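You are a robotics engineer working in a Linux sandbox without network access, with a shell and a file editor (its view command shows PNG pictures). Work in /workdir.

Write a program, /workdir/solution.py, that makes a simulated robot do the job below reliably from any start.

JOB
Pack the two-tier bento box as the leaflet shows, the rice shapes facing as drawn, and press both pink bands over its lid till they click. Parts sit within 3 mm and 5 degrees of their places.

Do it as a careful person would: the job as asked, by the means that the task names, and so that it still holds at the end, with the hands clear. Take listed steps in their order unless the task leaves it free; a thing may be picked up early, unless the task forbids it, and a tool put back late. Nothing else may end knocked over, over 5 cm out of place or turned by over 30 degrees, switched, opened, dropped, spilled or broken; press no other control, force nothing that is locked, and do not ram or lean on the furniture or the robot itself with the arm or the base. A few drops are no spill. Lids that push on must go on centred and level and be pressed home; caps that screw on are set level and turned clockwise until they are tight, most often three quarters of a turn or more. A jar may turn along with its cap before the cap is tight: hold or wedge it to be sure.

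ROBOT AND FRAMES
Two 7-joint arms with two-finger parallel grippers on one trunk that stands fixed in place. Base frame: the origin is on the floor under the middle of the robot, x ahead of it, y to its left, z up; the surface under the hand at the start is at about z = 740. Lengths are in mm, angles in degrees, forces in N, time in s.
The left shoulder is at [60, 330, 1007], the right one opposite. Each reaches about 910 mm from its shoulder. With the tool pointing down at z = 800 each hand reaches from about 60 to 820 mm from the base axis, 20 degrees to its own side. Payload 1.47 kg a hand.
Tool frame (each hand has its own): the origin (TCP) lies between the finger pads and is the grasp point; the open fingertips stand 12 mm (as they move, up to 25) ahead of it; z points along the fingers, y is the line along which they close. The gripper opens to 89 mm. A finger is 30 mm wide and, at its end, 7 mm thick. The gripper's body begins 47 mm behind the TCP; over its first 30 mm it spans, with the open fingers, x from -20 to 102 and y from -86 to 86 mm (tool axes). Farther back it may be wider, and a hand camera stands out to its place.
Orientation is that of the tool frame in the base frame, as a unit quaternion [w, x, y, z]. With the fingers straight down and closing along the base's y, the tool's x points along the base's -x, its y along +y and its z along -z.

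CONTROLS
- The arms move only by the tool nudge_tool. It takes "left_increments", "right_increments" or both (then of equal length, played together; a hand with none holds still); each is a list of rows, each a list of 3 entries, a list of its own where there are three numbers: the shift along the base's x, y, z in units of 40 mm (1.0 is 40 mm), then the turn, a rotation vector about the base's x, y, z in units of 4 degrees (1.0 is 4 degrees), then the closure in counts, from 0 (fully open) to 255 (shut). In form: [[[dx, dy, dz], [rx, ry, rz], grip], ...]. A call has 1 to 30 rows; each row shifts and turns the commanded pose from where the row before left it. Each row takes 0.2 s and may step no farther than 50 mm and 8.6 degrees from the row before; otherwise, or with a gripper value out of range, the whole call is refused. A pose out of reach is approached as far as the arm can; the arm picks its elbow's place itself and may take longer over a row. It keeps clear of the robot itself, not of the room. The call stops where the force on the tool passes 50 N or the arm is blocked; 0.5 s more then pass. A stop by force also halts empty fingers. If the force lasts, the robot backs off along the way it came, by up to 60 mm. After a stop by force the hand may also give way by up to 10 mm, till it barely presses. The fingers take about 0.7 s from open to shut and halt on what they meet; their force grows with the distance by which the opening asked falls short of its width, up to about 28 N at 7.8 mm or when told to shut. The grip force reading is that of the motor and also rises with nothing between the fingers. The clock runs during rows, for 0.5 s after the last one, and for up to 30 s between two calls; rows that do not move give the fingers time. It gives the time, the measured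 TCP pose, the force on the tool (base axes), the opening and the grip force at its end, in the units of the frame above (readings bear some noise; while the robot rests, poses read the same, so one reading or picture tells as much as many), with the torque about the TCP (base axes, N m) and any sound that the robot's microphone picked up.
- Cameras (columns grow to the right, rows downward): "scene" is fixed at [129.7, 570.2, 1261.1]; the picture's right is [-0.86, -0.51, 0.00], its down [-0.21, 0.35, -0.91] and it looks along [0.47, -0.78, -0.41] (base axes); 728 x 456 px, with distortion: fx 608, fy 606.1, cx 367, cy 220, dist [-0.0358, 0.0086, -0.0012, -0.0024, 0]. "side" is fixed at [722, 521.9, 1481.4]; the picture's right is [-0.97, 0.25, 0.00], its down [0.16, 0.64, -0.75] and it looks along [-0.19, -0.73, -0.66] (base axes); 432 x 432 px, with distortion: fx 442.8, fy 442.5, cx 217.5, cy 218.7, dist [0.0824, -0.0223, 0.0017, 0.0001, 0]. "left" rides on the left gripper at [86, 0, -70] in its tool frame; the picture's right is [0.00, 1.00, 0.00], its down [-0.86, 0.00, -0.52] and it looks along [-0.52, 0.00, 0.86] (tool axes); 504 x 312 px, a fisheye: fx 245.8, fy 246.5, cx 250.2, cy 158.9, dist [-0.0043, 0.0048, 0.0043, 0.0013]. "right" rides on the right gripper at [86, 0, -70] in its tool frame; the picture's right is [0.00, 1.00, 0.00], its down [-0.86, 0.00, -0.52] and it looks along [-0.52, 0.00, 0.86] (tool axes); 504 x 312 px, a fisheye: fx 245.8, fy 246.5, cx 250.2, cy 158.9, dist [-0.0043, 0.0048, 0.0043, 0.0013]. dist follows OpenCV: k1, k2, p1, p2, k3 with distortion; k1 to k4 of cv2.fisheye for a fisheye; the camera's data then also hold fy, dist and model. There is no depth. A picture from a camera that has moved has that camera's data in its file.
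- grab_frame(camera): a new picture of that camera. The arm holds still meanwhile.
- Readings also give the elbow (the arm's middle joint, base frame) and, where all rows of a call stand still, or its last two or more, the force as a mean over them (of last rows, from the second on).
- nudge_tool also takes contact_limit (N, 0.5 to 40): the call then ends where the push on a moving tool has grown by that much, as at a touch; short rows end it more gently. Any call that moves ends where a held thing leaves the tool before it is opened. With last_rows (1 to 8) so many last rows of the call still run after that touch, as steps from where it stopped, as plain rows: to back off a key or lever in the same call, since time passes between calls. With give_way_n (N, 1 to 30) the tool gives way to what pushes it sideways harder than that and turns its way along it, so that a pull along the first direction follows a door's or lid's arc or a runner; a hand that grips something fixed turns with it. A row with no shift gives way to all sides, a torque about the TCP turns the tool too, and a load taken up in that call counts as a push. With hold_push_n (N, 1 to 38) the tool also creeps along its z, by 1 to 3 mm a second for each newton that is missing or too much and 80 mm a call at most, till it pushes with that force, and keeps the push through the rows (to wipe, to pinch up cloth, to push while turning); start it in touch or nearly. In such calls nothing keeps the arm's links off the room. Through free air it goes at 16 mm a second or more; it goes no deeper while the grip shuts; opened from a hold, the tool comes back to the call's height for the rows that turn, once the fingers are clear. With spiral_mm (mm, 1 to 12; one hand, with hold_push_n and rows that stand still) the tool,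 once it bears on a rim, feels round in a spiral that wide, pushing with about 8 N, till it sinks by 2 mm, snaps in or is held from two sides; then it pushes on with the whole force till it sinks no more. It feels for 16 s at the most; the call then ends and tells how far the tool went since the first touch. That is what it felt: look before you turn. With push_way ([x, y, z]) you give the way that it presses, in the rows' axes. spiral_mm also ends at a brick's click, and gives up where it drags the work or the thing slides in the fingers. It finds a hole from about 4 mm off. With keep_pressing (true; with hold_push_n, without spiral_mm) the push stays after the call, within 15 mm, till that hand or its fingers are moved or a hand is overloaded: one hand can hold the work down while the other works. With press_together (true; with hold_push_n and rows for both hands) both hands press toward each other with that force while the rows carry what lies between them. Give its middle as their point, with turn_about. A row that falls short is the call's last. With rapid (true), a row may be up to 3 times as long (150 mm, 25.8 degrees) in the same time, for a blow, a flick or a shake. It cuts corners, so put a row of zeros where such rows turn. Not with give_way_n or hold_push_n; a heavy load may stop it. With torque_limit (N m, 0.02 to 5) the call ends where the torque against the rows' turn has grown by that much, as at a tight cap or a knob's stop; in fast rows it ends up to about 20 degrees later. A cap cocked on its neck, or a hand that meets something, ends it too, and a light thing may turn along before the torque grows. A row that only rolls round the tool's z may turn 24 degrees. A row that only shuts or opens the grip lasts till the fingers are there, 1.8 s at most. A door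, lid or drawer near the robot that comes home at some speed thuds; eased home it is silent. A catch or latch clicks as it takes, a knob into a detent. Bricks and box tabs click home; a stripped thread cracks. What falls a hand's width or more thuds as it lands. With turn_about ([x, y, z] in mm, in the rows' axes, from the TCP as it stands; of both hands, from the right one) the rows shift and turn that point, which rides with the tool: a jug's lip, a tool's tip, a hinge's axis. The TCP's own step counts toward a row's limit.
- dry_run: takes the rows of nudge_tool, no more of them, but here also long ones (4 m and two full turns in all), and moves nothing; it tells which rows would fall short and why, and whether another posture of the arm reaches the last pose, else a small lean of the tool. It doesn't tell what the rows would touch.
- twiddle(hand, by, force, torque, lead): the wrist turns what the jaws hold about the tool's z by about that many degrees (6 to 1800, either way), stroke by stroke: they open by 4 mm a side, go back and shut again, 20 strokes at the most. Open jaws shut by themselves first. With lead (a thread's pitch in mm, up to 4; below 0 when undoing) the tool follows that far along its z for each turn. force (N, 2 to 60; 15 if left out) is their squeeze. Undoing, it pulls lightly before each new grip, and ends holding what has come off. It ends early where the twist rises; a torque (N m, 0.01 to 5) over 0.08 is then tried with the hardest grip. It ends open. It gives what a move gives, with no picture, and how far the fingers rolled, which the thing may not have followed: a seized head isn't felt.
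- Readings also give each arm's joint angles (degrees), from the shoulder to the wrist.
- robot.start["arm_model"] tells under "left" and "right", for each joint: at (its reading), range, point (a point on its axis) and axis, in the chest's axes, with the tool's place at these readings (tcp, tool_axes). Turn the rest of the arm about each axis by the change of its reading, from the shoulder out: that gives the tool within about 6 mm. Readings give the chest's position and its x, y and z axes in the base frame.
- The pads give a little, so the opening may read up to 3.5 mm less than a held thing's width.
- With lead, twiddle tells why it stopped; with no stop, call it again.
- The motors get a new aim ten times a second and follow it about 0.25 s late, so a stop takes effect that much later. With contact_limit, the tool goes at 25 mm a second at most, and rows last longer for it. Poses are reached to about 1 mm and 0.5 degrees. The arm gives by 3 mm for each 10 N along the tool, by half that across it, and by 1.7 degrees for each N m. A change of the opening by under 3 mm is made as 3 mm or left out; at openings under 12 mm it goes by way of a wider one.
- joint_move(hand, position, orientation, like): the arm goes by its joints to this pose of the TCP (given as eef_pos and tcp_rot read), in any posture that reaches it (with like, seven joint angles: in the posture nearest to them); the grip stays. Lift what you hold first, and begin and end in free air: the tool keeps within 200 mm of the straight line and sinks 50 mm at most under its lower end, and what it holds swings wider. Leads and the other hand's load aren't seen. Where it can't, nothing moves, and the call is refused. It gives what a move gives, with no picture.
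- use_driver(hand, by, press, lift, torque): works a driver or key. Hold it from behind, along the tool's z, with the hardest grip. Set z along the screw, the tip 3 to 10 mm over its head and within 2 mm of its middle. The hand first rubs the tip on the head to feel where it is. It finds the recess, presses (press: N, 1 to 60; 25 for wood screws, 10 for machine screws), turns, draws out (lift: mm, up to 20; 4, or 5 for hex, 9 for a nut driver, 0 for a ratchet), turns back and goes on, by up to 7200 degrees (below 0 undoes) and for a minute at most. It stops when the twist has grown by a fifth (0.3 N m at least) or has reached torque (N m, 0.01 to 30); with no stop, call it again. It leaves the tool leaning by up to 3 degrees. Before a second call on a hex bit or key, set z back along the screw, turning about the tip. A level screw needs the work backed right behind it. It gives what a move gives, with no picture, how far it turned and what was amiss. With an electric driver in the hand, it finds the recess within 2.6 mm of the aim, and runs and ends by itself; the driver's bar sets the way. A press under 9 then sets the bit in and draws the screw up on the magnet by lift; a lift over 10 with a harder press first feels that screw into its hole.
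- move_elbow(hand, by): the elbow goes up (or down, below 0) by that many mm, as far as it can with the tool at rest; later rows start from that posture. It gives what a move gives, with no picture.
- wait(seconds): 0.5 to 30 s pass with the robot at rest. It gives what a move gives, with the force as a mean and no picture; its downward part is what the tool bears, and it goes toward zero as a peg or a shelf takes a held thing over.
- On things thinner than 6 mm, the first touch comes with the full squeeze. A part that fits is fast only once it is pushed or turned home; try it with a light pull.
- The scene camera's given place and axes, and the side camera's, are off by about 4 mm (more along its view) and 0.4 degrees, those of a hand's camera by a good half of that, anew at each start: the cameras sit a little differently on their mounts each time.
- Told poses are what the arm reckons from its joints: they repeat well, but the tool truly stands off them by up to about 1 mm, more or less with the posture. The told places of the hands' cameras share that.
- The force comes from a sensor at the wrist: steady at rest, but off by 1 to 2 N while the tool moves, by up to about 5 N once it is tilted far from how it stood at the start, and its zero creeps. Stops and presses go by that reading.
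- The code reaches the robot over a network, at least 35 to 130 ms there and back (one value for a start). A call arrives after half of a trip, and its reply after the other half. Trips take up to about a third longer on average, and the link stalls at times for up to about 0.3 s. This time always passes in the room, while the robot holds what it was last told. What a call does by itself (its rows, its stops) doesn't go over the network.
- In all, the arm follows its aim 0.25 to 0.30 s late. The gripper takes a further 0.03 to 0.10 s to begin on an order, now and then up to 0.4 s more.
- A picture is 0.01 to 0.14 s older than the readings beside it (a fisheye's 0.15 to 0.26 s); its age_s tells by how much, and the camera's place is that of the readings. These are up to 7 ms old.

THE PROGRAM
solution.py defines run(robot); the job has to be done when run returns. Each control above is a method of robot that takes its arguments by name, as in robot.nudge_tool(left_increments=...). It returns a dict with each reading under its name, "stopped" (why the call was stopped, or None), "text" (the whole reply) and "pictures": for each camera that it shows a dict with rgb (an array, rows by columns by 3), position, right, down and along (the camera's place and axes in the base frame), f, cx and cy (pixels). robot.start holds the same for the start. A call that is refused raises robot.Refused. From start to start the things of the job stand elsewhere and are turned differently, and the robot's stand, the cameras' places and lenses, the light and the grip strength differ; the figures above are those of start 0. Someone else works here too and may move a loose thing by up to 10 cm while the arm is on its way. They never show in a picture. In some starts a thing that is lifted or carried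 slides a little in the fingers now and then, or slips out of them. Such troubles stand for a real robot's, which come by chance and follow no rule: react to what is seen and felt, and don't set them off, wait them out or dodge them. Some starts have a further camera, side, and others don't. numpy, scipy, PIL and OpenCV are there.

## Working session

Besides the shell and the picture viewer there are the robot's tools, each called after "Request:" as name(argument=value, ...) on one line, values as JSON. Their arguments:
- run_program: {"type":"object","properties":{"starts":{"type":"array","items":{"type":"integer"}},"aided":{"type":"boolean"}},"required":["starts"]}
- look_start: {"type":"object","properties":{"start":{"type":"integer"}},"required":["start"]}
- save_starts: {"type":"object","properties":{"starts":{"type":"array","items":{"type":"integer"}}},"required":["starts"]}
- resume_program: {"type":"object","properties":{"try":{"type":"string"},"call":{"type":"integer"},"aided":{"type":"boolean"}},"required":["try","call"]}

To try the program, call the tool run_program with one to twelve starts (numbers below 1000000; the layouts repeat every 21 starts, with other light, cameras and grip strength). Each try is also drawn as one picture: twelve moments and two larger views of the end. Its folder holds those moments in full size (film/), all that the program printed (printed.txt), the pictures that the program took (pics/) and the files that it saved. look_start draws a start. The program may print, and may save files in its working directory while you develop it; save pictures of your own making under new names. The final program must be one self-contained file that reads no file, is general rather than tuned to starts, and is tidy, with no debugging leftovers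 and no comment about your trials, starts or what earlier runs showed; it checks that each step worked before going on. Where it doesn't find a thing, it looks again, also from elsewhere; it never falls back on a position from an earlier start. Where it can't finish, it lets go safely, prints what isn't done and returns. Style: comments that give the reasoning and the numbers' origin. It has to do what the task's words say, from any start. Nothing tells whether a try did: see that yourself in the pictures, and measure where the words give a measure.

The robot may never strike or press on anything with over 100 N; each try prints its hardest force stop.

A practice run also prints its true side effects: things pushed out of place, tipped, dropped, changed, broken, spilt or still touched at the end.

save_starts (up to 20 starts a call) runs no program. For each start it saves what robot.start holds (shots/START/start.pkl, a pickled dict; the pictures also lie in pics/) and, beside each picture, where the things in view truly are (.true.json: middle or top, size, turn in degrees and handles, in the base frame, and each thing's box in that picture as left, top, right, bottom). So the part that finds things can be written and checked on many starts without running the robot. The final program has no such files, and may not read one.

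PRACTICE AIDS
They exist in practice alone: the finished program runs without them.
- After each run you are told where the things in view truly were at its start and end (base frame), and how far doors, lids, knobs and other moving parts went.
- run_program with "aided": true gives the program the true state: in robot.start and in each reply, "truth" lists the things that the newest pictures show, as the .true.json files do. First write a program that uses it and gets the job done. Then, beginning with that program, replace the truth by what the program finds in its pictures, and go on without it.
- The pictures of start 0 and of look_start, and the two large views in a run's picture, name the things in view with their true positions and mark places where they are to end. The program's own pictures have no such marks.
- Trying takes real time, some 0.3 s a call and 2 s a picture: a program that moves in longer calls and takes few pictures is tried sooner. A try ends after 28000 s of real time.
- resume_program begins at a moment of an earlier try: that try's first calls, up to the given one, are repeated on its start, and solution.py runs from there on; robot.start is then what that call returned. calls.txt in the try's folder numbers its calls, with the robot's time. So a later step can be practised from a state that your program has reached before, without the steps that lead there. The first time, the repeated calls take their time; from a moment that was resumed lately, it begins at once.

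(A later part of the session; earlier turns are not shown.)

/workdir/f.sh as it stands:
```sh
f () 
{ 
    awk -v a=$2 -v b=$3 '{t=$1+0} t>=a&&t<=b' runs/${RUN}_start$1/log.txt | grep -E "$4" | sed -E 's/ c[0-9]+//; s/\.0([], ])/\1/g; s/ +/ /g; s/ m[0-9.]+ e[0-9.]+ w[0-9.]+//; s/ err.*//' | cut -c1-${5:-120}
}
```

```bash
cd /workdir; python sm.py 056 800
```

```text
## 55 1622s worst 3.9 meatball BAD ['meatball 3.9 y0 t0'] own: fish1.2 pot1.4 band0.6 band2.
   1152:DRAG pot; 1190:FEEL tier True; 1308:FEEL lid True; 1382:right arm stopped on its way; 1385:band has slipped out; 1465:right arm stopped on its way; 1468:band has slipped out
## 66 1424s worst 1.6 cup BAD [] own: fish1.5 pot0.7 band1.3 band0.3
   1160:DRAG pot; 1194:FEEL tier True
## 67 1175s worst 503.2 roll BAD ['lid 458.2 y1 t0', 'cup 3.5 y0 t0', 'roll 326.9 y0 t0', 'roll 503.2 y0 t0', 'tomato 486.8 y0 t0', 'meatball 39.5 y0 t0'] own:
   755:right arm stopped on its way; 759:meatball has slipped out; 803:DRAG meatball; 803:fingertips have no room on meatball; 856:DRAG meatball; 856:fingertips have no room on meatball; 909:DRAG meatball; 909:fingertips have no room on meatball; 962:DRAG meatball; 962:fingertips have no room on meatball; 1015:DRAG meatball; 1015:fingertips have no room on meatball; 1069:DRAG meatball; 1069:fingertips have no room on meatball; 1122:DRAG meatball; 1122:fingertips have no room on meatball; 1175:DRAG meatball; 1175:fingertips have no room on meatball
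## 68 2006s worst 3.8 cup BAD ['cup 3.8 y0 t0'] own: fish1. pot1. band0.9 band0.9
   783:right hand did not get there; 787:meatball has slipped out; 802:DRAG meatballx3; 965:right arm stopped on its way; 969:tomato has slipped out; 998:DRAG tomatox5; 1368:right hand did not get therex2; 1597:DRAG pot; 1633:FEEL tier True; 1648:DRAG meatballx4; 1795:DRAG tomato
## 69 1831s worst 1.7 cup BAD [] own: fish1.4 pot0.6 band0.5 band2.
   269:left arm stopped on its way; 272:heart has slipped out; 336:REVERSED heart True [0.3930000066757202, 0.492000013589859, 0.5199999809265137, 1.5640000104904175, 1.4229999780654907, 1.2400000095367432]; 426:REVERSED heart True []; 537:REVERSED heart False [1.5729999542236328, 1.5759999752044678, 1.5549999475479126, 1.4040000438690186, 1.4179999828338623, 1.253000020980835]; 961:cup does not go inx2; 1590:DRAG pot; 1626:FEEL tier True
## 74 1705s worst 2.0 onigiri BAD [] own: fish1.7 pot0.2 band1.3 band0.5
   750:FEEL tier False; 814:fingertips have no room on tier; 1098:right hand did not get there; 1100:roll has slipped out; 1134:REVERSED roll False [4.7170000076293945]; 1156:right hand did not get there; 1159:roll has slipped out; 1198:REVERSED roll False [1.8300000429153442]; 1218:DRAG roll; 1463:fingertips have no room on tier; 1478:DRAG meatball
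## 76 1454s worst 1.5 divider BAD [] own: fish1.3 pot0.5 band0.3 band3.5
   434:left hand did not get there; 437:tier has slipped out; 529:FEEL tier True; 840:right hand did not get there; 914:right arm stopped on its wayx2; 1178:pot has slipped out; 1251:FEEL tier True
## 77 1463s worst 1.0 tier BAD [] own: fish1.1 pot1.6 band0.2 band1.2
   803:jaws missed meatball; 1256:FEEL tier True
## 78 1344s worst 635.2 tomato BAD ['lid 507.4 y1 t0', 'roll 211.7 y0 t0', 'roll 540.5 y0 t0', 'tomato 635.2 y0 t0', 'meatball 362.7 y0 t0'] own:
   361:right hand did not get therex2; 593:box is not to be seenx2; 890:right hand did not get there; 1007:meatball is not in its place; 1057:meatball has slipped out; 1069:meatball is not in its place; 1111:DRAG meatball; 1111:fingertips have no room on meatball; 1158:DRAG meatball; 1158:fingertips have no room on meatball; 1205:DRAG meatball; 1205:fingertips have no room on meatball; 1251:DRAG meatball; 1251:fingertips have no room on meatball; 1298:DRAG meatball; 1298:fingertips have no room on meatball; 1344:DRAG meatball; 1344:fingertips have no room on meatball
## 86 1856s worst 86.0 lid BAD ['lid 86.0 y1 t0'] own: fish1.8 pot0.2
   876:jaws missed tomato; 1026:right hand did not get there; 1290:FEEL tier True; 1305:DRAG meatball; 1308:right hand did not get there (None); 1321:DRAG meatballx4; 1417:right hand did not get there (None); 1430:DRAG meatballx2; 1572:box is not to be seenx10
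```

```bash
cd /workdir; RUN=056; . ./f.sh; f 67 735 805 "." 200; echo; f 78 880 1112 "." 170 | grep -v "stack [0-9]"
```

```text
735s p74 hover 421.7,-204.9,739.8 y-0 t0 | true [422, -205, 752] y44 t0
737s p74 weak 21.6 22.8 0.4
741s p74 grip 22.8 3.1 [-0.6 0. 0.8]
755s p74 .. nudge_tool stopped in row 6 (right hand): the held thing left the tool; the commanded pose is now the measured one [([325, 21.6, 889.2], [-0.5, 0.1, 0.9])]
755s p74 SETBACK the right arm stopped on its way (stopped in row 6 (right ha
757s p74 load 21.6 0 | true [422, -205, 752] y44 t0
759s p74 SETBACK the meatball has slipped out
761s p74 == meatball (-56.7, 21.5, 11.5)
803s p81 locate meatball 301.8,-28.1,740 y-0 t0 m0.25 | true [322, 21, 806] y116 t77
803s p81 ASIDE meatball
803s p81 ROOM meatball
803s p81 DRAG meatball
803s p81 SETBACK the fingertips have no room on the meatball

888s p92 hover 850.1,-490.6,739.9 y0 t0 | true [851, -491, 753] y61 t76
890s p92 grip 24.8 1.3 [-0.6 -0.7 0.4]
890s p92 .. nudge_tool stopped in row 1 (right hand): the held thing left the tool; the commanded pose is now the measured one [([842.6, -486.8, 776.3], [-0.7, -1, 0.1])]
890s p92 SETBACK the right hand did not get there (stopped in row 1 (right ha
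896s p92 load 24.8 1.1 
896s p92 == meatball (-56.7, 21.5, 11.5)
900s p92 drift [ 24.9 4.2 -32.2 0.4 24.2 -0.3 -14.2] elbow 63 gap 144 off 1.2
915s p92 release 380.2,-350.3,740.2 y-59.9 t0.1 [-0.4 -0.9 0.2] 0.7
917s p92 weak 34 33.6 0.1
953s p99 locate meatball 379.4,-350,740 y-59.9 t0 m0.02 | true [380, -351, 753] y2 t76
953s p99 take right 379.4,-350,781.5 y165.1 t0 [38. 24.4 21.6 24.8]
961s p100 hover 379.8,-350.1,739.8 y-59.9 t0 | true [380, -351, 753] y2 t76
971s p100 weak 21.6 22.4 0.3
971s p100 grip 22.4 0.3 [-0.6 -0.9 0.6]
986s p101 load 22.4 0.2 | true [380, -351, 753] y2 t76
991s p101 release 320.8,6.4,793.5 y-45.6 t0.3 [-1.1 -1. -0.1] 0.0
994s p101 weak 24.8 25.2 0.0
1007s p104 RESULT meatball None -0,0,-0 y0 t0 mo0.04 true [356.9 61.4] y92 t76 z731.0
1007s p104 SETBACK the meatball is not in its place
1009s p104 == meatball (-56.7, 21.5, 11.5)
1027s p109 locate meatball 379.9,-350.1,740 y-0 t0 m0.42 | true [380, -351, 753] y2 t76
1027s p109 take right 379.9,-350.1,781.5 y60 t0 [38. 24.4 21.6 24.8]
1034s p110 hover 380.3,-350.2,739.9 y0 t0 | true [380, -351, 753] y2 t76
1040s p110 grip 22.8 1.5 [-0.7 -1. 3.3]
1055s p111 load 22 0.1 | true [380, -351, 753] y4 t76
1057s p111 SETBACK the meatball has slipped out
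1058s p111 == meatball (-56.7, 21.5, 11.5)
1069s p114 RESULT meatball None -0,-0,0 y0 t0 mo0.04 true [357. 61.1] y94 t76 z731.0
1069s p114 SETBACK the meatball is not in its place
1071s p114 == meatball (-56.7, 21.5, 11.5)
1111s p121 locate meatball 339.7,25.3,740 y0 t0 m0.22 | true [380, -351, 753] y4 t76
1111s p121 ASIDE meatball
1111s p121 ROOM meatball
1111s p121 DRAG meatball
1111s p121 SETBACK the fingertips have no room on the meatball
```

```bash
cd /workdir && wc -l src/*.py && cat src/g_job.py
```

```text
    93 src/a_base.py
   177 src/b_shapes.py
   389 src/c_camera.py
   334 src/d_world.py
   421 src/e_arm.py
   231 src/f_grasps.py
   633 src/g_job.py
   121 src/z_dev.py
  2399 total


# -------------------------------------------------------------------------------------- the job

# Pictures are aimed 10 degrees above the optical axis, where the fingers hide nothing.
SIGHT = turn(y=-21)[:3, 2]
# Points all over the part of the table that the hands reach.
SURVEY = {'left': [(430, 40), (520, 170), (740, 120), (650, -20)],
          'right': [(400, -420), (400, -180), (500, -330), (620, -200), (820, -230), (720, -330), (830, -440),
                    (620, -440)]}
# Both arms reach here from all sides, and the kit stands farther out.
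WORKPLACE = (350, -40)
# A fit with less merit than this is not believed.
SURE = .16
# Parts may be 3 mm and 5 degrees off; measuring them takes up to 1 mm and 1.3 degrees of that.
ALLOWED, WANTED = np.array([3, 5]), np.array([2, 3.7])


class Job:
    def __init__(self, robot):
        self.world = World()
        self.hands = [Hand(side, robot, self.world) for side in ('left', 'right')]
        self.hands[0].other, self.hands[1].other = self.hands[::-1]
        self.hand = self.hands[1]
        # The box and all that is in it or on it.
        self.stack = []
        # The part that each step has packed.
        self.done = {}
        self.errors = {}
        # The carry that was begun last.
        self.plan = Carry(self.hand, None, Jaws(OPEN, 0, 0, 0))

    # ------------------------------------------------------------------------------- looking

    def use(self, hand):
        """One hand works while the other rests."""
        hand.other.park()
        self.hand = hand

    def hand_costs(self):
        return [(hand, float(hand is not self.hand)) for hand in self.hands]

    def face(self, point, reach, slant=0, earlier=(), hands=None):
        """Brings a camera to see a point from some distance and slant, and from another side
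        than the earlier pictures did; if from straight above, then turned another way."""
        for reach in reach + np.array([0, 35, 80, 150]):
            options, found = [], []
            for (hand, cost), yaw, lean in itertools.product(hands or self.hand_costs(), range(0, 360, 30),
                                                             (-30, -10, 5, 21, 50)):
                tool = turn(z=yaw) @ turn(y=lean) @ DOWN
                sight = tool[:3, :3] @ SIGHT
                cost += abs(angle_between(sight, -UP) - slant) / 12 + 4 * hidden(
                    point[None], point - reach * sight, self.world.between(point))[0]
                for picture in earlier:
                    apart = (sight, point - picture.eye) if slant else (tool[:3, 1], picture.tool[:3, 1])
                    cost += max((50 if slant else 90) - angle_between(*apart), 0) / 8
                options.append((cost, hand, shift(*point - reach * sight) @ tool @ shift(*-MOUNT[:3, 3])))
            for cost, hand, tool in sorted(options, key=lambda option: option[0]):
                if found and cost > min(option[0] for option in found):
                    break
                posture = hand.gap(tool) >= MARGIN and hand.posture(tool)
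                if posture:
                    found.append((cost + posture[1], hand, tool))
            for _, hand, tool in sorted(found, key=lambda option: option[0])[:3]:
                self.use(hand)
                if hand.route(tool):
                    return hand.travel(tool)
        raise Setback('no camera gets there')

    def picture_of(self, *view):
        self.face(*view)
        return self.hand.look()

    def pictures_of(self, count, point, reach, slant=0, earlier=(), hands=None):
        """The earlier pictures and so many new ones."""
        pictures = list(earlier)
        for _ in range(count):
            pictures.append(self.picture_of(point, reach, slant, pictures, hands))
        return pictures

    def survey(self):
        """Finds the room's bounds and every part of the kit."""
        world, right, pictures = self.world, self.hands[1], []
        world.reset()
        right.go(shift(y=max(-300 - right.tool[1, 3], 0)) @ right.aim)
        right.settle()
        for hand in self.hands:
            frames = []
            for x, y in SURVEY[hand.side]:
                self.face(np.array([x, y, TABLE]), 300, 15, hands=[(hand, 0)])
                frames.append(hand.frame())
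            hand.mount, hand.white = find_mount(frames), find_white(frames)
            pictures += [Picture(frame, hand.mount, hand.white) for frame in frames]
        world.find_wall(pictures)
        world.find_leaflets(pictures)
        for kinds in KIT:
            found = world.search(kinds, pictures)
            if len(found) < len(kinds):
                pictures += self.sweep()
                found = world.search(kinds, pictures)
            if len(found) < len(kinds) and kinds != ['tray']:
                raise Setback(f'a part is missing ({" or ".join(set(kinds))})')
            world.things += found
            world.mark_left()
        world.add_rack(pictures)
        world.find_left(pictures)
        world.floor = TABLE

    def sweep(self):
        """New pictures of the whole table, from elsewhere."""
        return [self.picture_of(np.array([x + 30, y, TABLE]), 270, 30) for aims in SURVEY.values() for x, y in aims]

    def leads(self, thing):
        """Lists of poses at which a thing may be: round each place where it may have left the
        hand or been moved from, and at last anywhere on the table."""
        for x, y in [pose[:2, 3] for pose in thing.traces[:2] + [thing.pose]]:
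            pictures = self.pictures_of(3, np.array([x, y, TABLE]), 300, 15)
            yield self.world.search_again(thing, pictures, (x, y), 150)
        yield self.world.search_again(thing, self.sweep(), thing.pose[:2, 3], 1000)

    def examine(self, thing, pose):
        """The best fit for a thing about a pose, and the close pictures that it was made from."""
        was, thing.pose, near = thing.pose, pose, []
        try:
            # What does not plainly stand is also looked at from lower down.
            for slant in (25, 42):
                near = self.pictures_of(2, thing.middle, 150 + thing.shape.radius, slant, near)
                result = max(self.world.explain(thing, near, *thing.middle[:2], yaw_of(pose)),
                             self.world.refine(thing, pose, near), key=credit)
                if result.merit < .5 * SURE or result.merit > 1.5 * SURE and tilt_of(result.pose) < 50:
                    break
        finally:
            thing.pose = was
        return result, near

    def locate(self, thing):
        """Measures a loose thing from near by. A long part that was moved lengthwise still fits
        about half as well as at the survey, so then the surroundings are searched for a better
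        fit, as they are after a grasp has failed."""
        was, leads, good = thing.pose, self.leads(thing), max(.6 * thing.score, .8 * SURE)
        result, near = (Fit(None), []) if thing.missing else self.examine(thing, was)
        doubt = bool(thing.tried) or result.merit < good and thing.kind not in FOOD
        while doubt or result.merit < .8 * SURE:
            poses, doubt = next(leads, None), False
            if poses is None:
                raise Setback(f'the {thing.kind} is not to be seen')
            for pose in poses:
                result, near = max((result, near), self.examine(thing, pose), key=lambda found: found[0].merit)
                if result.merit > good:
                    break
        thing.steady = bool(thing.pictures) and distance(was, result.pose) < 3
        thing.pose, thing.pictures, thing.missing, thing.traces = result.pose, near, False, []
        if tilt_of(thing.pose) > 50:
            thing.fallen = True
        if thing.fallen and thing.kind in SLICES and self.is_reversed(thing, was):
            thing.pose = thing.pose @ thing.shape.upside_down
        self.world.mark_left()

    def is_reversed(self, thing, was):
        """Whether what was fitted as a slice's top is its foot. One that lies is taken to point as
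        it was laid. A top has a dot or a spiral, which gives rings of over 2, while a plain foot
        gives about 1. A heart's foot only shows two thirds of the top's roughness, so it is compared
        with the other heart, through the same camera."""
        if tilt_of(thing.pose) > 50:
            return thing.pose[:3, 2] @ was[:3, 2] < 0

        def rate(measure, which, count):
            top, hands = which.pose @ shift(z=which.shape.height), list(zip(self.hands, (20, 0)))
            return np.mean([measure(picture, top) for picture in self.pictures_of(count, top[:3, 3], 115, hands=hands)])

        if thing.kind != 'heart':
            return rate(rings, thing, 1) < 1.5
        twin, = (other for other in self.world.of('heart') if other is not thing)
        return rate(roughness, thing, 3) < .8 * rate(roughness, twin, 3)

    def measure_stack(self, holder, picture):
        """Fits the holder in a picture, and all that is packed goes with it. Returns whether it
        was where it had been. Moved on by just one compartment, it would still fit in part."""
        result, *rivals = (fit(holder, holder.pose @ shift(x), [picture], self.world.things, STANDING, WIDE, picture)
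                           for x in (0, -56.6, 56.6))
        found = result.merit > .7 * SURE and result.all_round and all(r.support < result.support for r in rivals)
        motion = (result.pose if found else self.find_stack(holder)) @ inverse(holder.pose)
        for thing in self.stack:
            thing.pose = motion @ thing.pose
        holder.unseated |= not found
        return found

    def find_stack(self, holder):
        """Looks down from higher up, keeping whatever the hand holds as it hangs."""
        hand, pictures = self.hand, []
        x, y = holder.pose[:2, 3]
        upright = turn(*rotation_between(np.eye(4), hand.tool))
        for aside in ((0, 0), (0, 90), (0, -90), (80, 0)):
            tool = shift(x + aside[0], y + aside[1], holder.skin[2][2] + 190) @ upright
            if hand.route(tool):
                hand.travel(tool)
                pictures.append(hand.look())
        loose = [thing for thing in self.world.things if thing not in self.stack and thing is not hand.load]
        grid = cells((x - 210, x + 210), (y - 210, y + 210))
        red = section(grid, holder.pose[2, 3] + holder.shape.section, pictures, lambda p: p.share('red'), loose)
        # Whoever moved the box is taken not to have turned it round.
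        starts = [shift(x, y, holder.pose[2, 3]) @ turn(z=wrap(yaw - yaw_of(holder.pose), 180) + yaw_of(holder.pose))
                  for _, x, y, yaw in spots(holder.shape, grid, *red, 3)]
        best = max((fit(holder, start, pictures, loose, STANDING, (12, 9, 6, 4, 2, 2)) for start in starts),
                   key=lambda result: result.merit, default=Fit(None))
        if best.merit < .5 * SURE:
            raise Setback('the box is not to be seen')
        return best.pose

    # ------------------------------------------------------------------------------ carrying

    def loose(self):
        return [thing for thing in self.world.of(*GRASPS) if thing not in self.stack]

    def take(self, plan):
        hand, thing, jaws, world = plan.hand, plan.thing, plan.jaws, self.world
        thing.tried.append(plan)
        self.use(hand)
        hand.set_jaws(jaws.wide)
        tool = thing.pose @ inverse(plan.held)
        hand.travel(backed_off(tool, HOVER), then=tool)
        picture = hand.look()
        freedom = FREE if 5 < tilt_of(thing.pose) < 50 else NEARLY_STANDING
        result = fit(thing, thing.pose, thing.pictures + [picture], world.things, freedom, anchor=picture)
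        here = fit(thing, result.pose, [picture], world.things, STANDING, (3, 2), picture)
        seen = max(here.edges, here.merit) > .14 and (here.all_round or thing.kind not in ('box', 'tier', 'lid'))
        if not (seen and distance(here.pose, thing.pose) < 9 or thing.steady):
            raise Setback(f'the {thing.kind} has moved')
        thing.pose, thing.pictures, self.plan, plan.origin = result.pose, [], plan, result.pose
        tool = thing.pose @ inverse(plan.held)
        hand.go(backed_off(tool, 25))
        if 0 < jaws.wide - jaws.width < 3:
            # With so little to spare, one finger comes down first, 3 mm outside, and pushes the
            # thing on by 2 mm. All the play is then left for the other finger.
            first_tip, pushed = carry(tool, np.array([0, jaws.wide / 2, 12])), shift(*-3 * tool[:2, 1])
            rocked = shift(z=.5) @ about(first_tip, turn(*5 * np.cross(UP, tool[:3, 1]))) @ tool
            hand.go(inverse(pushed) @ shift(z=10) @ rocked)
            hand.move(inverse(pushed) @ rocked, 3, contact_limit=4)
            hand.move(pushed @ rocked, 2, contact_limit=6)
            thing.pose, tool = pushed @ thing.pose, pushed @ tool
        # In a tight place the fingers may brush something on the last millimetres.
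        hand.move(tool, 5, contact_limit=5)
        if distance(hand.tool, tool) > 2.5:
            raise Setback(f'something is in the way at the {thing.kind}')
        hand.grasp(thing, jaws, plan.held)
        hand.go(shift(z=10) @ hand.aim, 5)
        hand.go(shift(z=HOVER - 10) @ hand.aim)
        if hand.gap(hand.tool) < 3:
            self.recover()
        thing.tried = []

    def check_load(self):
        """A part that slips out over its place is taken to have fallen into it, until it is inspected.
        A slice is not, since it may have turned over."""
        thing, step = self.hand.load, self.plan.step
        if thing and self.hand.lost_load():
            self.hand.load, thing.fallen, thing.unseated = None, True, thing.kind in FEEL
            thing.traces = [thing.traces[0] if len(thing.traces) > 1 else thing.pose]
            if step and thing.kind not in SLICES and np.linalg.norm((thing.traces[0] - self.place_of(step))[:2, 3]) < 15:
                self.note_packed(step, thing)
            else:
                thing.pose, thing.missing = self.world.set_down(thing, thing.traces[0])[-1], True
            self.hand.open(self.plan.jaws.loose)
            raise Setback(f'the {thing.kind} has slipped out')

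    def let_go(self):
        hand = self.hand
        hand.release(self.plan.jaws.loose)
        # A finger that held a band by a leg has the bar over it.
        if self.plan.thing.kind == 'band' and tilt_of(hand.aim @ DOWN) > 30:
            hand.go(hand.aim @ shift(z=-30), 5)
        hand.go(backed_off(hand.aim, 15), 5)
        hand.go(backed_off(hand.aim, HOVER - 15))

    def stands(self, thing, near, yaws=range(0, 360, 45)):
        """Poses for letting a thing go on clear parts of the table, with their costs. Food rights
        itself from a tilt of 15 degrees, which spares the hand that much of a steep lean. One grasp
< truncated lines 288-359 >
...and.gap(backed_off(tool, by), plan.jaws.wide) for by in (0, 30))

        other = min(near, key=gap)
        self.locate(other)
        return self.set_aside(other, self.stands(other, (other.middle + 120 * unit(other.middle - thing.middle))[:2]))

    def recover(self):
        """Brings the hand back into free air after a setback, with its load if it still has it."""
        hand = self.hand
        hand.call('wait', seconds=.5)
        hand.aim = hand.tool
        ways_out = itertools.takewhile(hand.is_near, [backed_off(hand.tool, by) for by in range(20, 121, 20)])
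        hand.move(max([hand.tool, *ways_out], key=hand.gap), 7)
        self.check_load()

    def persist(self, action, *arguments):
        """Has several goes at something."""
        for attempt in range(10):
            try:
                if attempt:
                    self.recover()
                return action(*arguments)
            except Setback as setback:
                reason = setback
        raise reason

    # ------------------------------------------------------------------------------- packing

    def bring_box(self):
        """Where the box stands at first, only one arm may reach it, and tall parts are near."""
        box, = self.world.of('box')
        self.resume_carry()
        while distance(box.pose, shift(*WORKPLACE, TABLE)) > 30:
            self.locate(box)
            stands = self.stands(box, WORKPLACE, (-90, 90))
            if self.set_aside(box, stands):
                break
            if not self.make_room(box, stands, False):
                raise Setback('no hand can take the box')
        # The leaflet's front is the side that faces the robot.
        box.pose = box.pose @ turn(z=180 * (yaw_of(box.pose) > 0))
        self.stack = [box]
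        self.measure_stack(box, self.picture_of(box.middle, 220))

    def fetch(self, step, holder):
        """Gets a part into a hand in such a way that it can be packed. Where its place allows no
        such grip, food is first stood elsewhere; for other parts room is made."""
        thing = min((thing for thing in self.loose() if thing.kind == step.kind),
                    key=lambda thing: (thing.passed_over, not thing.fallen, distance(thing.pose, holder.pose)))
        goals, aside = [(holder.pose @ pose, 0) for pose in releases(step)], holder.middle[:2] + (60, -200)
        for _ in range(5):
            self.locate(thing)
            upright, off = tilt_of(thing.pose) < 5, inverse(self.place_of(step)) @ thing.pose
            # What has fallen near to its place only has to be slid there.
            if (upright and thing.kind in FOOD and (np.abs(off[:3, 3]) < (15, 20, 3)).all()
                    and abs(wrap(yaw_of(off), thing.shape.repeat or 1)) < WANTED[1] - 1):
                self.note_packed(step, thing)
                thing.pose = thing.pose @ off
                return None
            direct = thing.kind not in FOOD or (upright and len(thing.tried) < 2)
            if direct and (plan := plan_carry(self.hand_costs(), thing, goals, True)):
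                plan.step, plan.release = step, inverse(holder.pose) @ plan.goal
                return self.take(plan)
            if upright and thing.kind not in FOOD and self.make_room(thing, goals, True):
                continue
            stands = self.stands(thing, aside)
            if not (self.set_aside(thing, stands, goals) or self.make_room(thing, stands, False)):
                # Food that fell against a wall of the holder is slid to where the fingers fit.
                x, y, _ = carry(inverse(holder.pose), thing.middle)
                if thing.kind not in FOOD or abs(x) > 83 or abs(y) > 44:
                    break
                own = abs(x - step.place[0]) < 28
                self.drag(thing, holder.pose @ shift(57 * round(x / 57), .5 * own * step.place[1]))
        thing.passed_over += 1
        raise Setback(f'no hand can take the {step.kind}')

    def vantage(self, holder, over):
        """The pose near to one over the holder from which the holder is measured best."""
        hand, best = self.hand, (np.inf, over)
        load = Thing(hand.load.kind, hand.load.pose)
        for x, y, z in itertools.product((0, -35, -70, 35), (0, -50, 50), (0, 30)):
            tool = shift(*(turn(z=yaw_of(over @ DOWN)) @ DOWN)[:3, :3] @ (x, y, -z)) @ over
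            load.pose = tool @ hand.held
            view = View(hand.lens, tool, hand.opening, hand.mount)
            cost = uncertainty(holder, view, self.stack + [load]) + np.linalg.norm((x, y, z)) / 250
            cost += max(FRONT - load.middle[0], 0) / 100
            if cost < best[0] and hand.gap(tool) >= MARGIN and hand.posture(tool):
                best = cost, tool
        return best[1]

    def insert(self, step, holder):
        hand, thing, release, food = self.hand, self.hand.load, self.plan.release, step.kind in FOOD
        rise = max(part.skin[2][2] for part in self.stack) + 18 - (holder.pose @ release)[2, 3]
        for _ in range(3):
            hand.travel(self.vantage(holder, shift(z=rise) @ holder.pose @ release @ inverse(hand.held)))
            if self.measure_stack(holder, hand.look()):
                break
        self.check_load()
        tool = holder.pose @ release @ inverse(hand.held)
        self.plan.offers += 1
        # With a ball the fingers fill the compartment. They pass the rim 8 mm before the divider's
        # top, so coming in at a slant gives them more room at both.
        aside = holder.pose[:2, 0] * 4 * (step.kind in BALLS)
        hand.go(shift(*aside, rise) @ tool)
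        hand.go(shift(*aside, rise - 12) @ tool, 6)
        # Hard parts are pressed lightly onto their seats. Food may touch down a little early.
        stopped = hand.move(shift(z=-3 * (not food)) @ tool, 4, contact_limit=4 if food else 5)
        self.check_load()
        # A part may have slid down by some 6 mm in the jaws, and the tier and the lid stand as much
        # too high if they miss their seat. Which it was is felt later.
        high = hand.tool[2, 3] - tool[2, 3]
        if 'left the tool' in (stopped or '') or high > (9 if food else 14):
            raise Setback(f'the {step.kind} does not go in')
        thing.unseated |= not hand.press() if step.kind == 'band' else high > 2.5 and not food
        self.note_packed(step, thing)
        self.let_go()

    def place_of(self, step):
        return self.world.of(step.holder)[0].pose @ shift(*step.place)

    def note_packed(self, step, thing):
        thing.pose, self.done[step] = self.place_of(step), thing
        self.stack.append(thing)
        self.world.of(step.holder)[0].contents[step] = thing
        if step.kind == 'cup':
            thing.shape = PACKED_CUP

    def unpack(self, step, holder):
        thing = self.done.pop(step)
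        self.stack.remove(thing)
        thing.shape = SHAPES[thing.kind]
        del holder.contents[step]

    def point_at(self, thing, spot):
        """Brings the fingertips over a spot on a thing, and returns their pose on it."""
        touches = TOUCHES + WEDGES * (thing.kind in BALLS)
        costs = [touch.cost + difficulty(self.hand, spot @ touch.pose, *touch.jaws[:2], thing, 1) for touch in touches]
        if min(costs) == np.inf:
            raise Setback(f'the fingertips have no room on the {thing.kind}')
        touch = touches[np.argmin(costs)]
        tool = spot @ touch.pose
        self.hand.set_jaws(touch.jaws.width)
        self.hand.travel(shift(z=HOVER) @ tool, then=tool)
        return tool

    def press_home(self, thing):
        """Feels whether a part is down on its seat. A band is pressed on till it clicks."""
        for point in FEEL[thing.kind]:
            hand, tool = self.hand, self.point_at(thing, thing.pose @ shift(*point))
            hand.move(shift(z=-3) @ tool, 4, contact_limit=4)
            thing.unseated = hand.tool[2, 3] - tool[2, 3] > 3 or thing.kind == 'band' and not hand.press()
            hand.go(shift(z=HOVER) @ tool)
            if thing.unseated:
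                break
        return not thing.unseated

    def inspect(self, step, holder, pictures=()):
        """Measures a packed part and its holder in the same picture, so that the arm's error drops
        out. Returns how far it is from its place in mm and degrees, or None if it is not there.
        Glare may mislead, so a part counts as misplaced only on the median of three pictures."""
        thing, pictures, offs = self.done[step], list(pictures), []
        # The tier and the lid hide what they stand on, and cannot sit aside on it.
        covers = step.kind in ('tier', 'lid')
        for i in range(3):
            if i == len(pictures):
                top = carry(thing.pose, thing.shape.height * UP)
                pictures.append(self.picture_of(top, 125 + thing.shape.radius, 0, pictures))
            picture = pictures[i]
            if self.measure_stack(thing if covers else holder, picture) and covers:
                return np.zeros(2)
            if step.kind in BALLS:
                pose = ball_in_cup(thing, picture)
            else:
                result = fit(thing, thing.pose, [picture], self.stack, STANDING, WIDE, picture)
                pose = result.pose if result.merit > (1.2 if thing.fallen else .6) * SURE else None
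            if pose is not None:
                off = inverse(self.place_of(step)) @ pose
                # A band's legs leave it no play across the box.
                offs.append((*off[:2, 3] * (1, step.kind != 'band'), wrap(yaw_of(off), thing.shape.repeat or 1e-6)))
                x, y, yaw = np.median(offs, 0)
                error = np.array([np.hypot(x, y), abs(yaw)])
                thing.pose, thing.pictures = self.place_of(step) @ shift(x, y) @ turn(z=yaw), pictures
                if (error < WANTED * (1 if len(offs) > 1 else .7)).all():
                    break
        return error if offs else None

    def drag(self, thing, goal):
        """Slides food with the fingertips on its top. Food and arm give by 0.8 mm a newton
        together, so 2.5 mm deep is a push of 3 N. Into a cup the fingertips fit with 1.5 mm of play.
        A ball that they have no room to wedge is rolled, and goes half as far as they do."""
        hand, way = self.hand, (carry(goal, thing.shape.middle) - thing.middle) * (1, 1, 0)
        depth, play = (4.5, 1.5) if thing.kind == 'cup' and tilt_of(thing.pose) < 50 else (2.5, 0)
        yaw = np.degrees(np.arctan2(way[1], way[0])) if thing.kind in BALLS else yaw_of(goal)
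        tool = self.point_at(thing, shift(*thing.middle[:2], thing.skin[2][2] - depth) @ turn(z=yaw))
        hand.go(shift(z=8) @ tool)
        # After a stop the hand gives way till it barely presses.
        if hand.move(tool, 2, contact_limit=4):
            hand.move(shift(z=-1) @ hand.aim, 1)
        rolls = thing.kind in BALLS and hand.opening < 10
        hand.move(shift(*way + (way if rolls else play * unit(way))) @ hand.aim, 1, contact_limit=5)
        hand.go(shift(z=10) @ hand.aim, 3)
        hand.go(shift(z=HOVER) @ hand.aim)
        hand.set_jaws(OPEN)
        thing.pose, thing.pictures = shift(*way[:2]) @ thing.pose, []

    def pack(self, step):
        """Sees to it that a step's part is in its place, correcting it up to four times."""
        holder, = self.world.of(step.holder)
        for correction in range(5):
            self.resume_carry()
            if step.holder == 'tier' and step.kind != 'lid' and holder.unseated and not self.hand.load:
                self.pack(TIER)
            if step not in self.done and not self.hand.load:
                self.fetch(step, holder)
            if step not in self.done:
                self.insert(step, holder)
            thing, error = self.done[step], self.inspect(step, holder)
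            errors = {step: error}
            # A ball takes its cup along when it is slid, so the two are centred together.
            if step in CUP_OF and error is not None:
                cup_error = self.inspect(CUP_OF[step], holder, thing.pictures)
                errors.update({} if cup_error is None else {CUP_OF[step]: cup_error})
            way = np.mean([(self.place_of(part) - self.done[part].pose)[:2, 3] for part in errors], 0)
            near = error is not None and (correction == 4 or (list(errors.values()) < WANTED).all()
                                          or len(errors) > 1 and np.linalg.norm(way) < .8)
            clicked = step.kind == 'band' and self.plan.hand.clicked
            if clicked or near and (not thing.unseated or self.press_home(thing)):
                self.errors.update(errors)
                return
            if error is None:
                self.unpack(step, holder)
                thing.missing = thing.fallen = True
                break
            if step.kind in FOOD and error[1] < WANTED[1]:
                self.drag(thing, shift(*way) @ thing.pose)
            else:
                self.unpack(step, holder)
                self.fetch(step, holder)
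        raise Setback(f'the {step.kind} is not in its place')

    def pack_all(self):
        for i, step in enumerate(STEPS):
            # The fingers may have pushed earlier parts or lifted the tier, so all are seen to before
            # they are covered.
            if step.kind == 'lid':
                self.done[TIER].unseated = True
            if step.kind in ('tier', 'lid'):
                for earlier in STEPS[:i - 1]:
                    if earlier.holder == step.holder and earlier.kind in FOOD and earlier not in CUP_OF.values():
                        self.persist(self.pack, earlier)
            self.persist(self.pack, step)

    def finish(self):
        """Stands back whatever is still held and takes both hands away."""
        if self.hand.load:
            self.put_down(self.plan.origin)
        for hand in self.hand, self.hand.other:
            hand.park()

    def report(self):
        missing = [step.kind for step in STEPS if step not in self.done]
        doubtful = [step.kind for step in self.done if step not in self.errors or (self.errors[step] > ALLOWED).any()]
        if missing:
            print(f'Not packed: {", ".join(missing)}.')
        if doubtful:
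            print(f'Packed, but perhaps not within 3 mm and 5 degrees: {", ".join(doubtful)}.')
        if not missing and not doubtful:
            off, turned = np.max(list(self.errors.values()), 0)
            print(f'Packed, and both bands clicked. No part measures over {off:.1f} mm or {turned:.1f} degrees off.')


def run(robot):
    job = Job(robot)
    try:
        job.persist(job.survey)
        job.persist(job.bring_box)
        job.pack_all()
    except Setback as setback:
        print(f'Giving up: {setback}.')
    finally:
        try:
            job.persist(job.finish)
        except Setback as setback:
            print(f'The hands are not clear: {setback}.')
        job.report()
```

```bash
cd /workdir && sed -n 255,365p src/g_job.py
```

```text
        thing, step = self.hand.load, self.plan.step
        if thing and self.hand.lost_load():
            self.hand.load, thing.fallen, thing.unseated = None, True, thing.kind in FEEL
            thing.traces = [thing.traces[0] if len(thing.traces) > 1 else thing.pose]
            if step and thing.kind not in SLICES and np.linalg.norm((thing.traces[0] - self.place_of(step))[:2, 3]) < 15:
                self.note_packed(step, thing)
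            else:
                thing.pose, thing.missing = self.world.set_down(thing, thing.traces[0])[-1], True
            self.hand.open(self.plan.jaws.loose)
            raise Setback(f'the {thing.kind} has slipped out')

    def let_go(self):
        hand = self.hand
        hand.release(self.plan.jaws.loose)
        # A finger that held a band by a leg has the bar over it.
        if self.plan.thing.kind == 'band' and tilt_of(hand.aim @ DOWN) > 30:
            hand.go(hand.aim @ shift(z=-30), 5)
        hand.go(backed_off(hand.aim, 15), 5)
        hand.go(backed_off(hand.aim, HOVER - 15))

    def stands(self, thing, near, yaws=range(0, 360, 45)):
        """Poses for letting a thing go on clear parts of the table, with their costs. Food rights
        itself from a tilt of 15 degrees, which spares the hand that much of a steep lean. One grasp
        turns a thing by a quarter at most, and by less in a tight or far place, so it may have to be
        laid down on the way, at a cost of 100 for each quarter turn that is left."""
        tilts = [(np.eye(4), 0)]
        if tilt_of(thing.pose) > 50:
            tilts += [(side, 100) for side in thing.shape.sides]
        if thing.kind in FOOD:
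            tilts += [(turn(x=15) @ tilt, cost + 2 + cost / 50) for tilt, cost in tilts]
            tilts += [(turn(*lean), 2) for lean in ((0, 15), (0, -15), (-15, 0))]
        if tilt_of(thing.pose) > 130:
            tilts.append((OVER, 200))
        places = self.world.clear_places(thing, near, turn(z=yaws[0]))
        level = TABLE + (1 if thing.kind in FOOD else -.5)
        return [(shift(x, y, level - carry(tilt, thing.shape.corners)[:, 2].min()) @ turn(z=yaw) @ tilt, cost + more)
                for tilt, more in tilts for x, y, cost in places for yaw in yaws]

    def put_down(self, goal):
        hand, thing = self.hand, self.hand.load
        self.plan.offers += 1
        hand.travel(shift(z=30) @ goal @ inverse(hand.held), then=goal @ inverse(hand.held))
        self.check_load()
        hand.move(goal @ inverse(hand.held), 4, contact_limit=4)
        self.let_go()
        thing.pose = self.world.at_rest(thing, thing.pose)

    def resume_carry(self):
        """After a setback, what was being set aside goes on to its place. What has twice failed to
        get anywhere may have shifted in the jaws, so it is put back and taken otherwise. A divider
        would then miss the rack too, and goes onto the open table."""
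        hand, plan = self.hand, self.plan
        if hand.load and plan.offers >= 2:
            plan.thing.tried = [plan]
            stands = self.stands(hand.load, plan.origin[:2, 3], [yaw_of(hand.load.pose)])
            self.put_down(next((goal for goal, _ in stands if hand.load.kind == 'divider'
                                and hand.posture(goal @ inverse(hand.held))), plan.origin))
        elif hand.load and plan.step is None:
            self.put_down(plan.goal)

    def set_aside(self, thing, goals, packed=()):
        """Carries a thing to one of its stands, if possible to one from which the next grasp gets it
        on: nearer to upright, or to one of the packed poses. Returns whether there was a way."""
        plans = []
        while goals and len(plans) < 6 and (plan := plan_carry(self.hand_costs(), thing, goals, False)):
            goal, cost = goals[plan.choice]
            there, lies = Thing(thing.kind, self.world.at_rest(thing, goal)), tilt_of(goal) > 50
            onward = [other for other in goals if other[1] < cost - 50] if lies else packed
            with self.world.without([thing]):
                if not onward or plan_carry(self.hand_costs(), there, onward, not lies):
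                    plans.insert(0, plan)
                    break
            # What lies has to point another way; what stands needs another place.
            plans.append(plan)
            goals = [other for other in goals
                     if (angle_between(other[0][:3, 2], goal[:3, 2]) if lies else distance(other[0], goal)) > 30]
        if plans:
            self.take(plans[0])
            self.put_down(plans[0].goal)
        return bool(plans)

    def make_room(self, thing, goals, packing):
        """Sets aside the neighbour that is most in the way of taking a thing."""
        near = [other for other in self.loose() if other is not thing and other.kind != 'divider'
                and distance(other.pose, thing.pose) < other.shape.radius + 150]
        with self.world.without(near):
            plan = near and plan_carry(self.hand_costs(), thing, goals, packing)
        if not plan:
            return False
        tool = thing.pose @ inverse(plan.held)
        fixed = [other for other in self.world.things if other not in near]

        def gap(other):
            with self.world.without(fixed + [third for third in near if third is not other]):
                return min(plan.hand.gap(backed_off(tool, by), plan.jaws.wide) for by in (0, 30))

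        other = min(near, key=gap)
        self.locate(other)
        return self.set_aside(other, self.stands(other, (other.middle + 120 * unit(other.middle - thing.middle))[:2]))

    def recover(self):
        """Brings the hand back into free air after a setback, with its load if it still has it."""
        hand = self.hand
        hand.call('wait', seconds=.5)
        hand.aim = hand.tool
        ways_out = itertools.takewhile(hand.is_near, [backed_off(hand.tool, by) for by in range(20, 121, 20)])
        hand.move(max([hand.tool, *ways_out], key=hand.gap), 7)
        self.check_load()

    def persist(self, action, *arguments):
        """Has several goes at something."""
```

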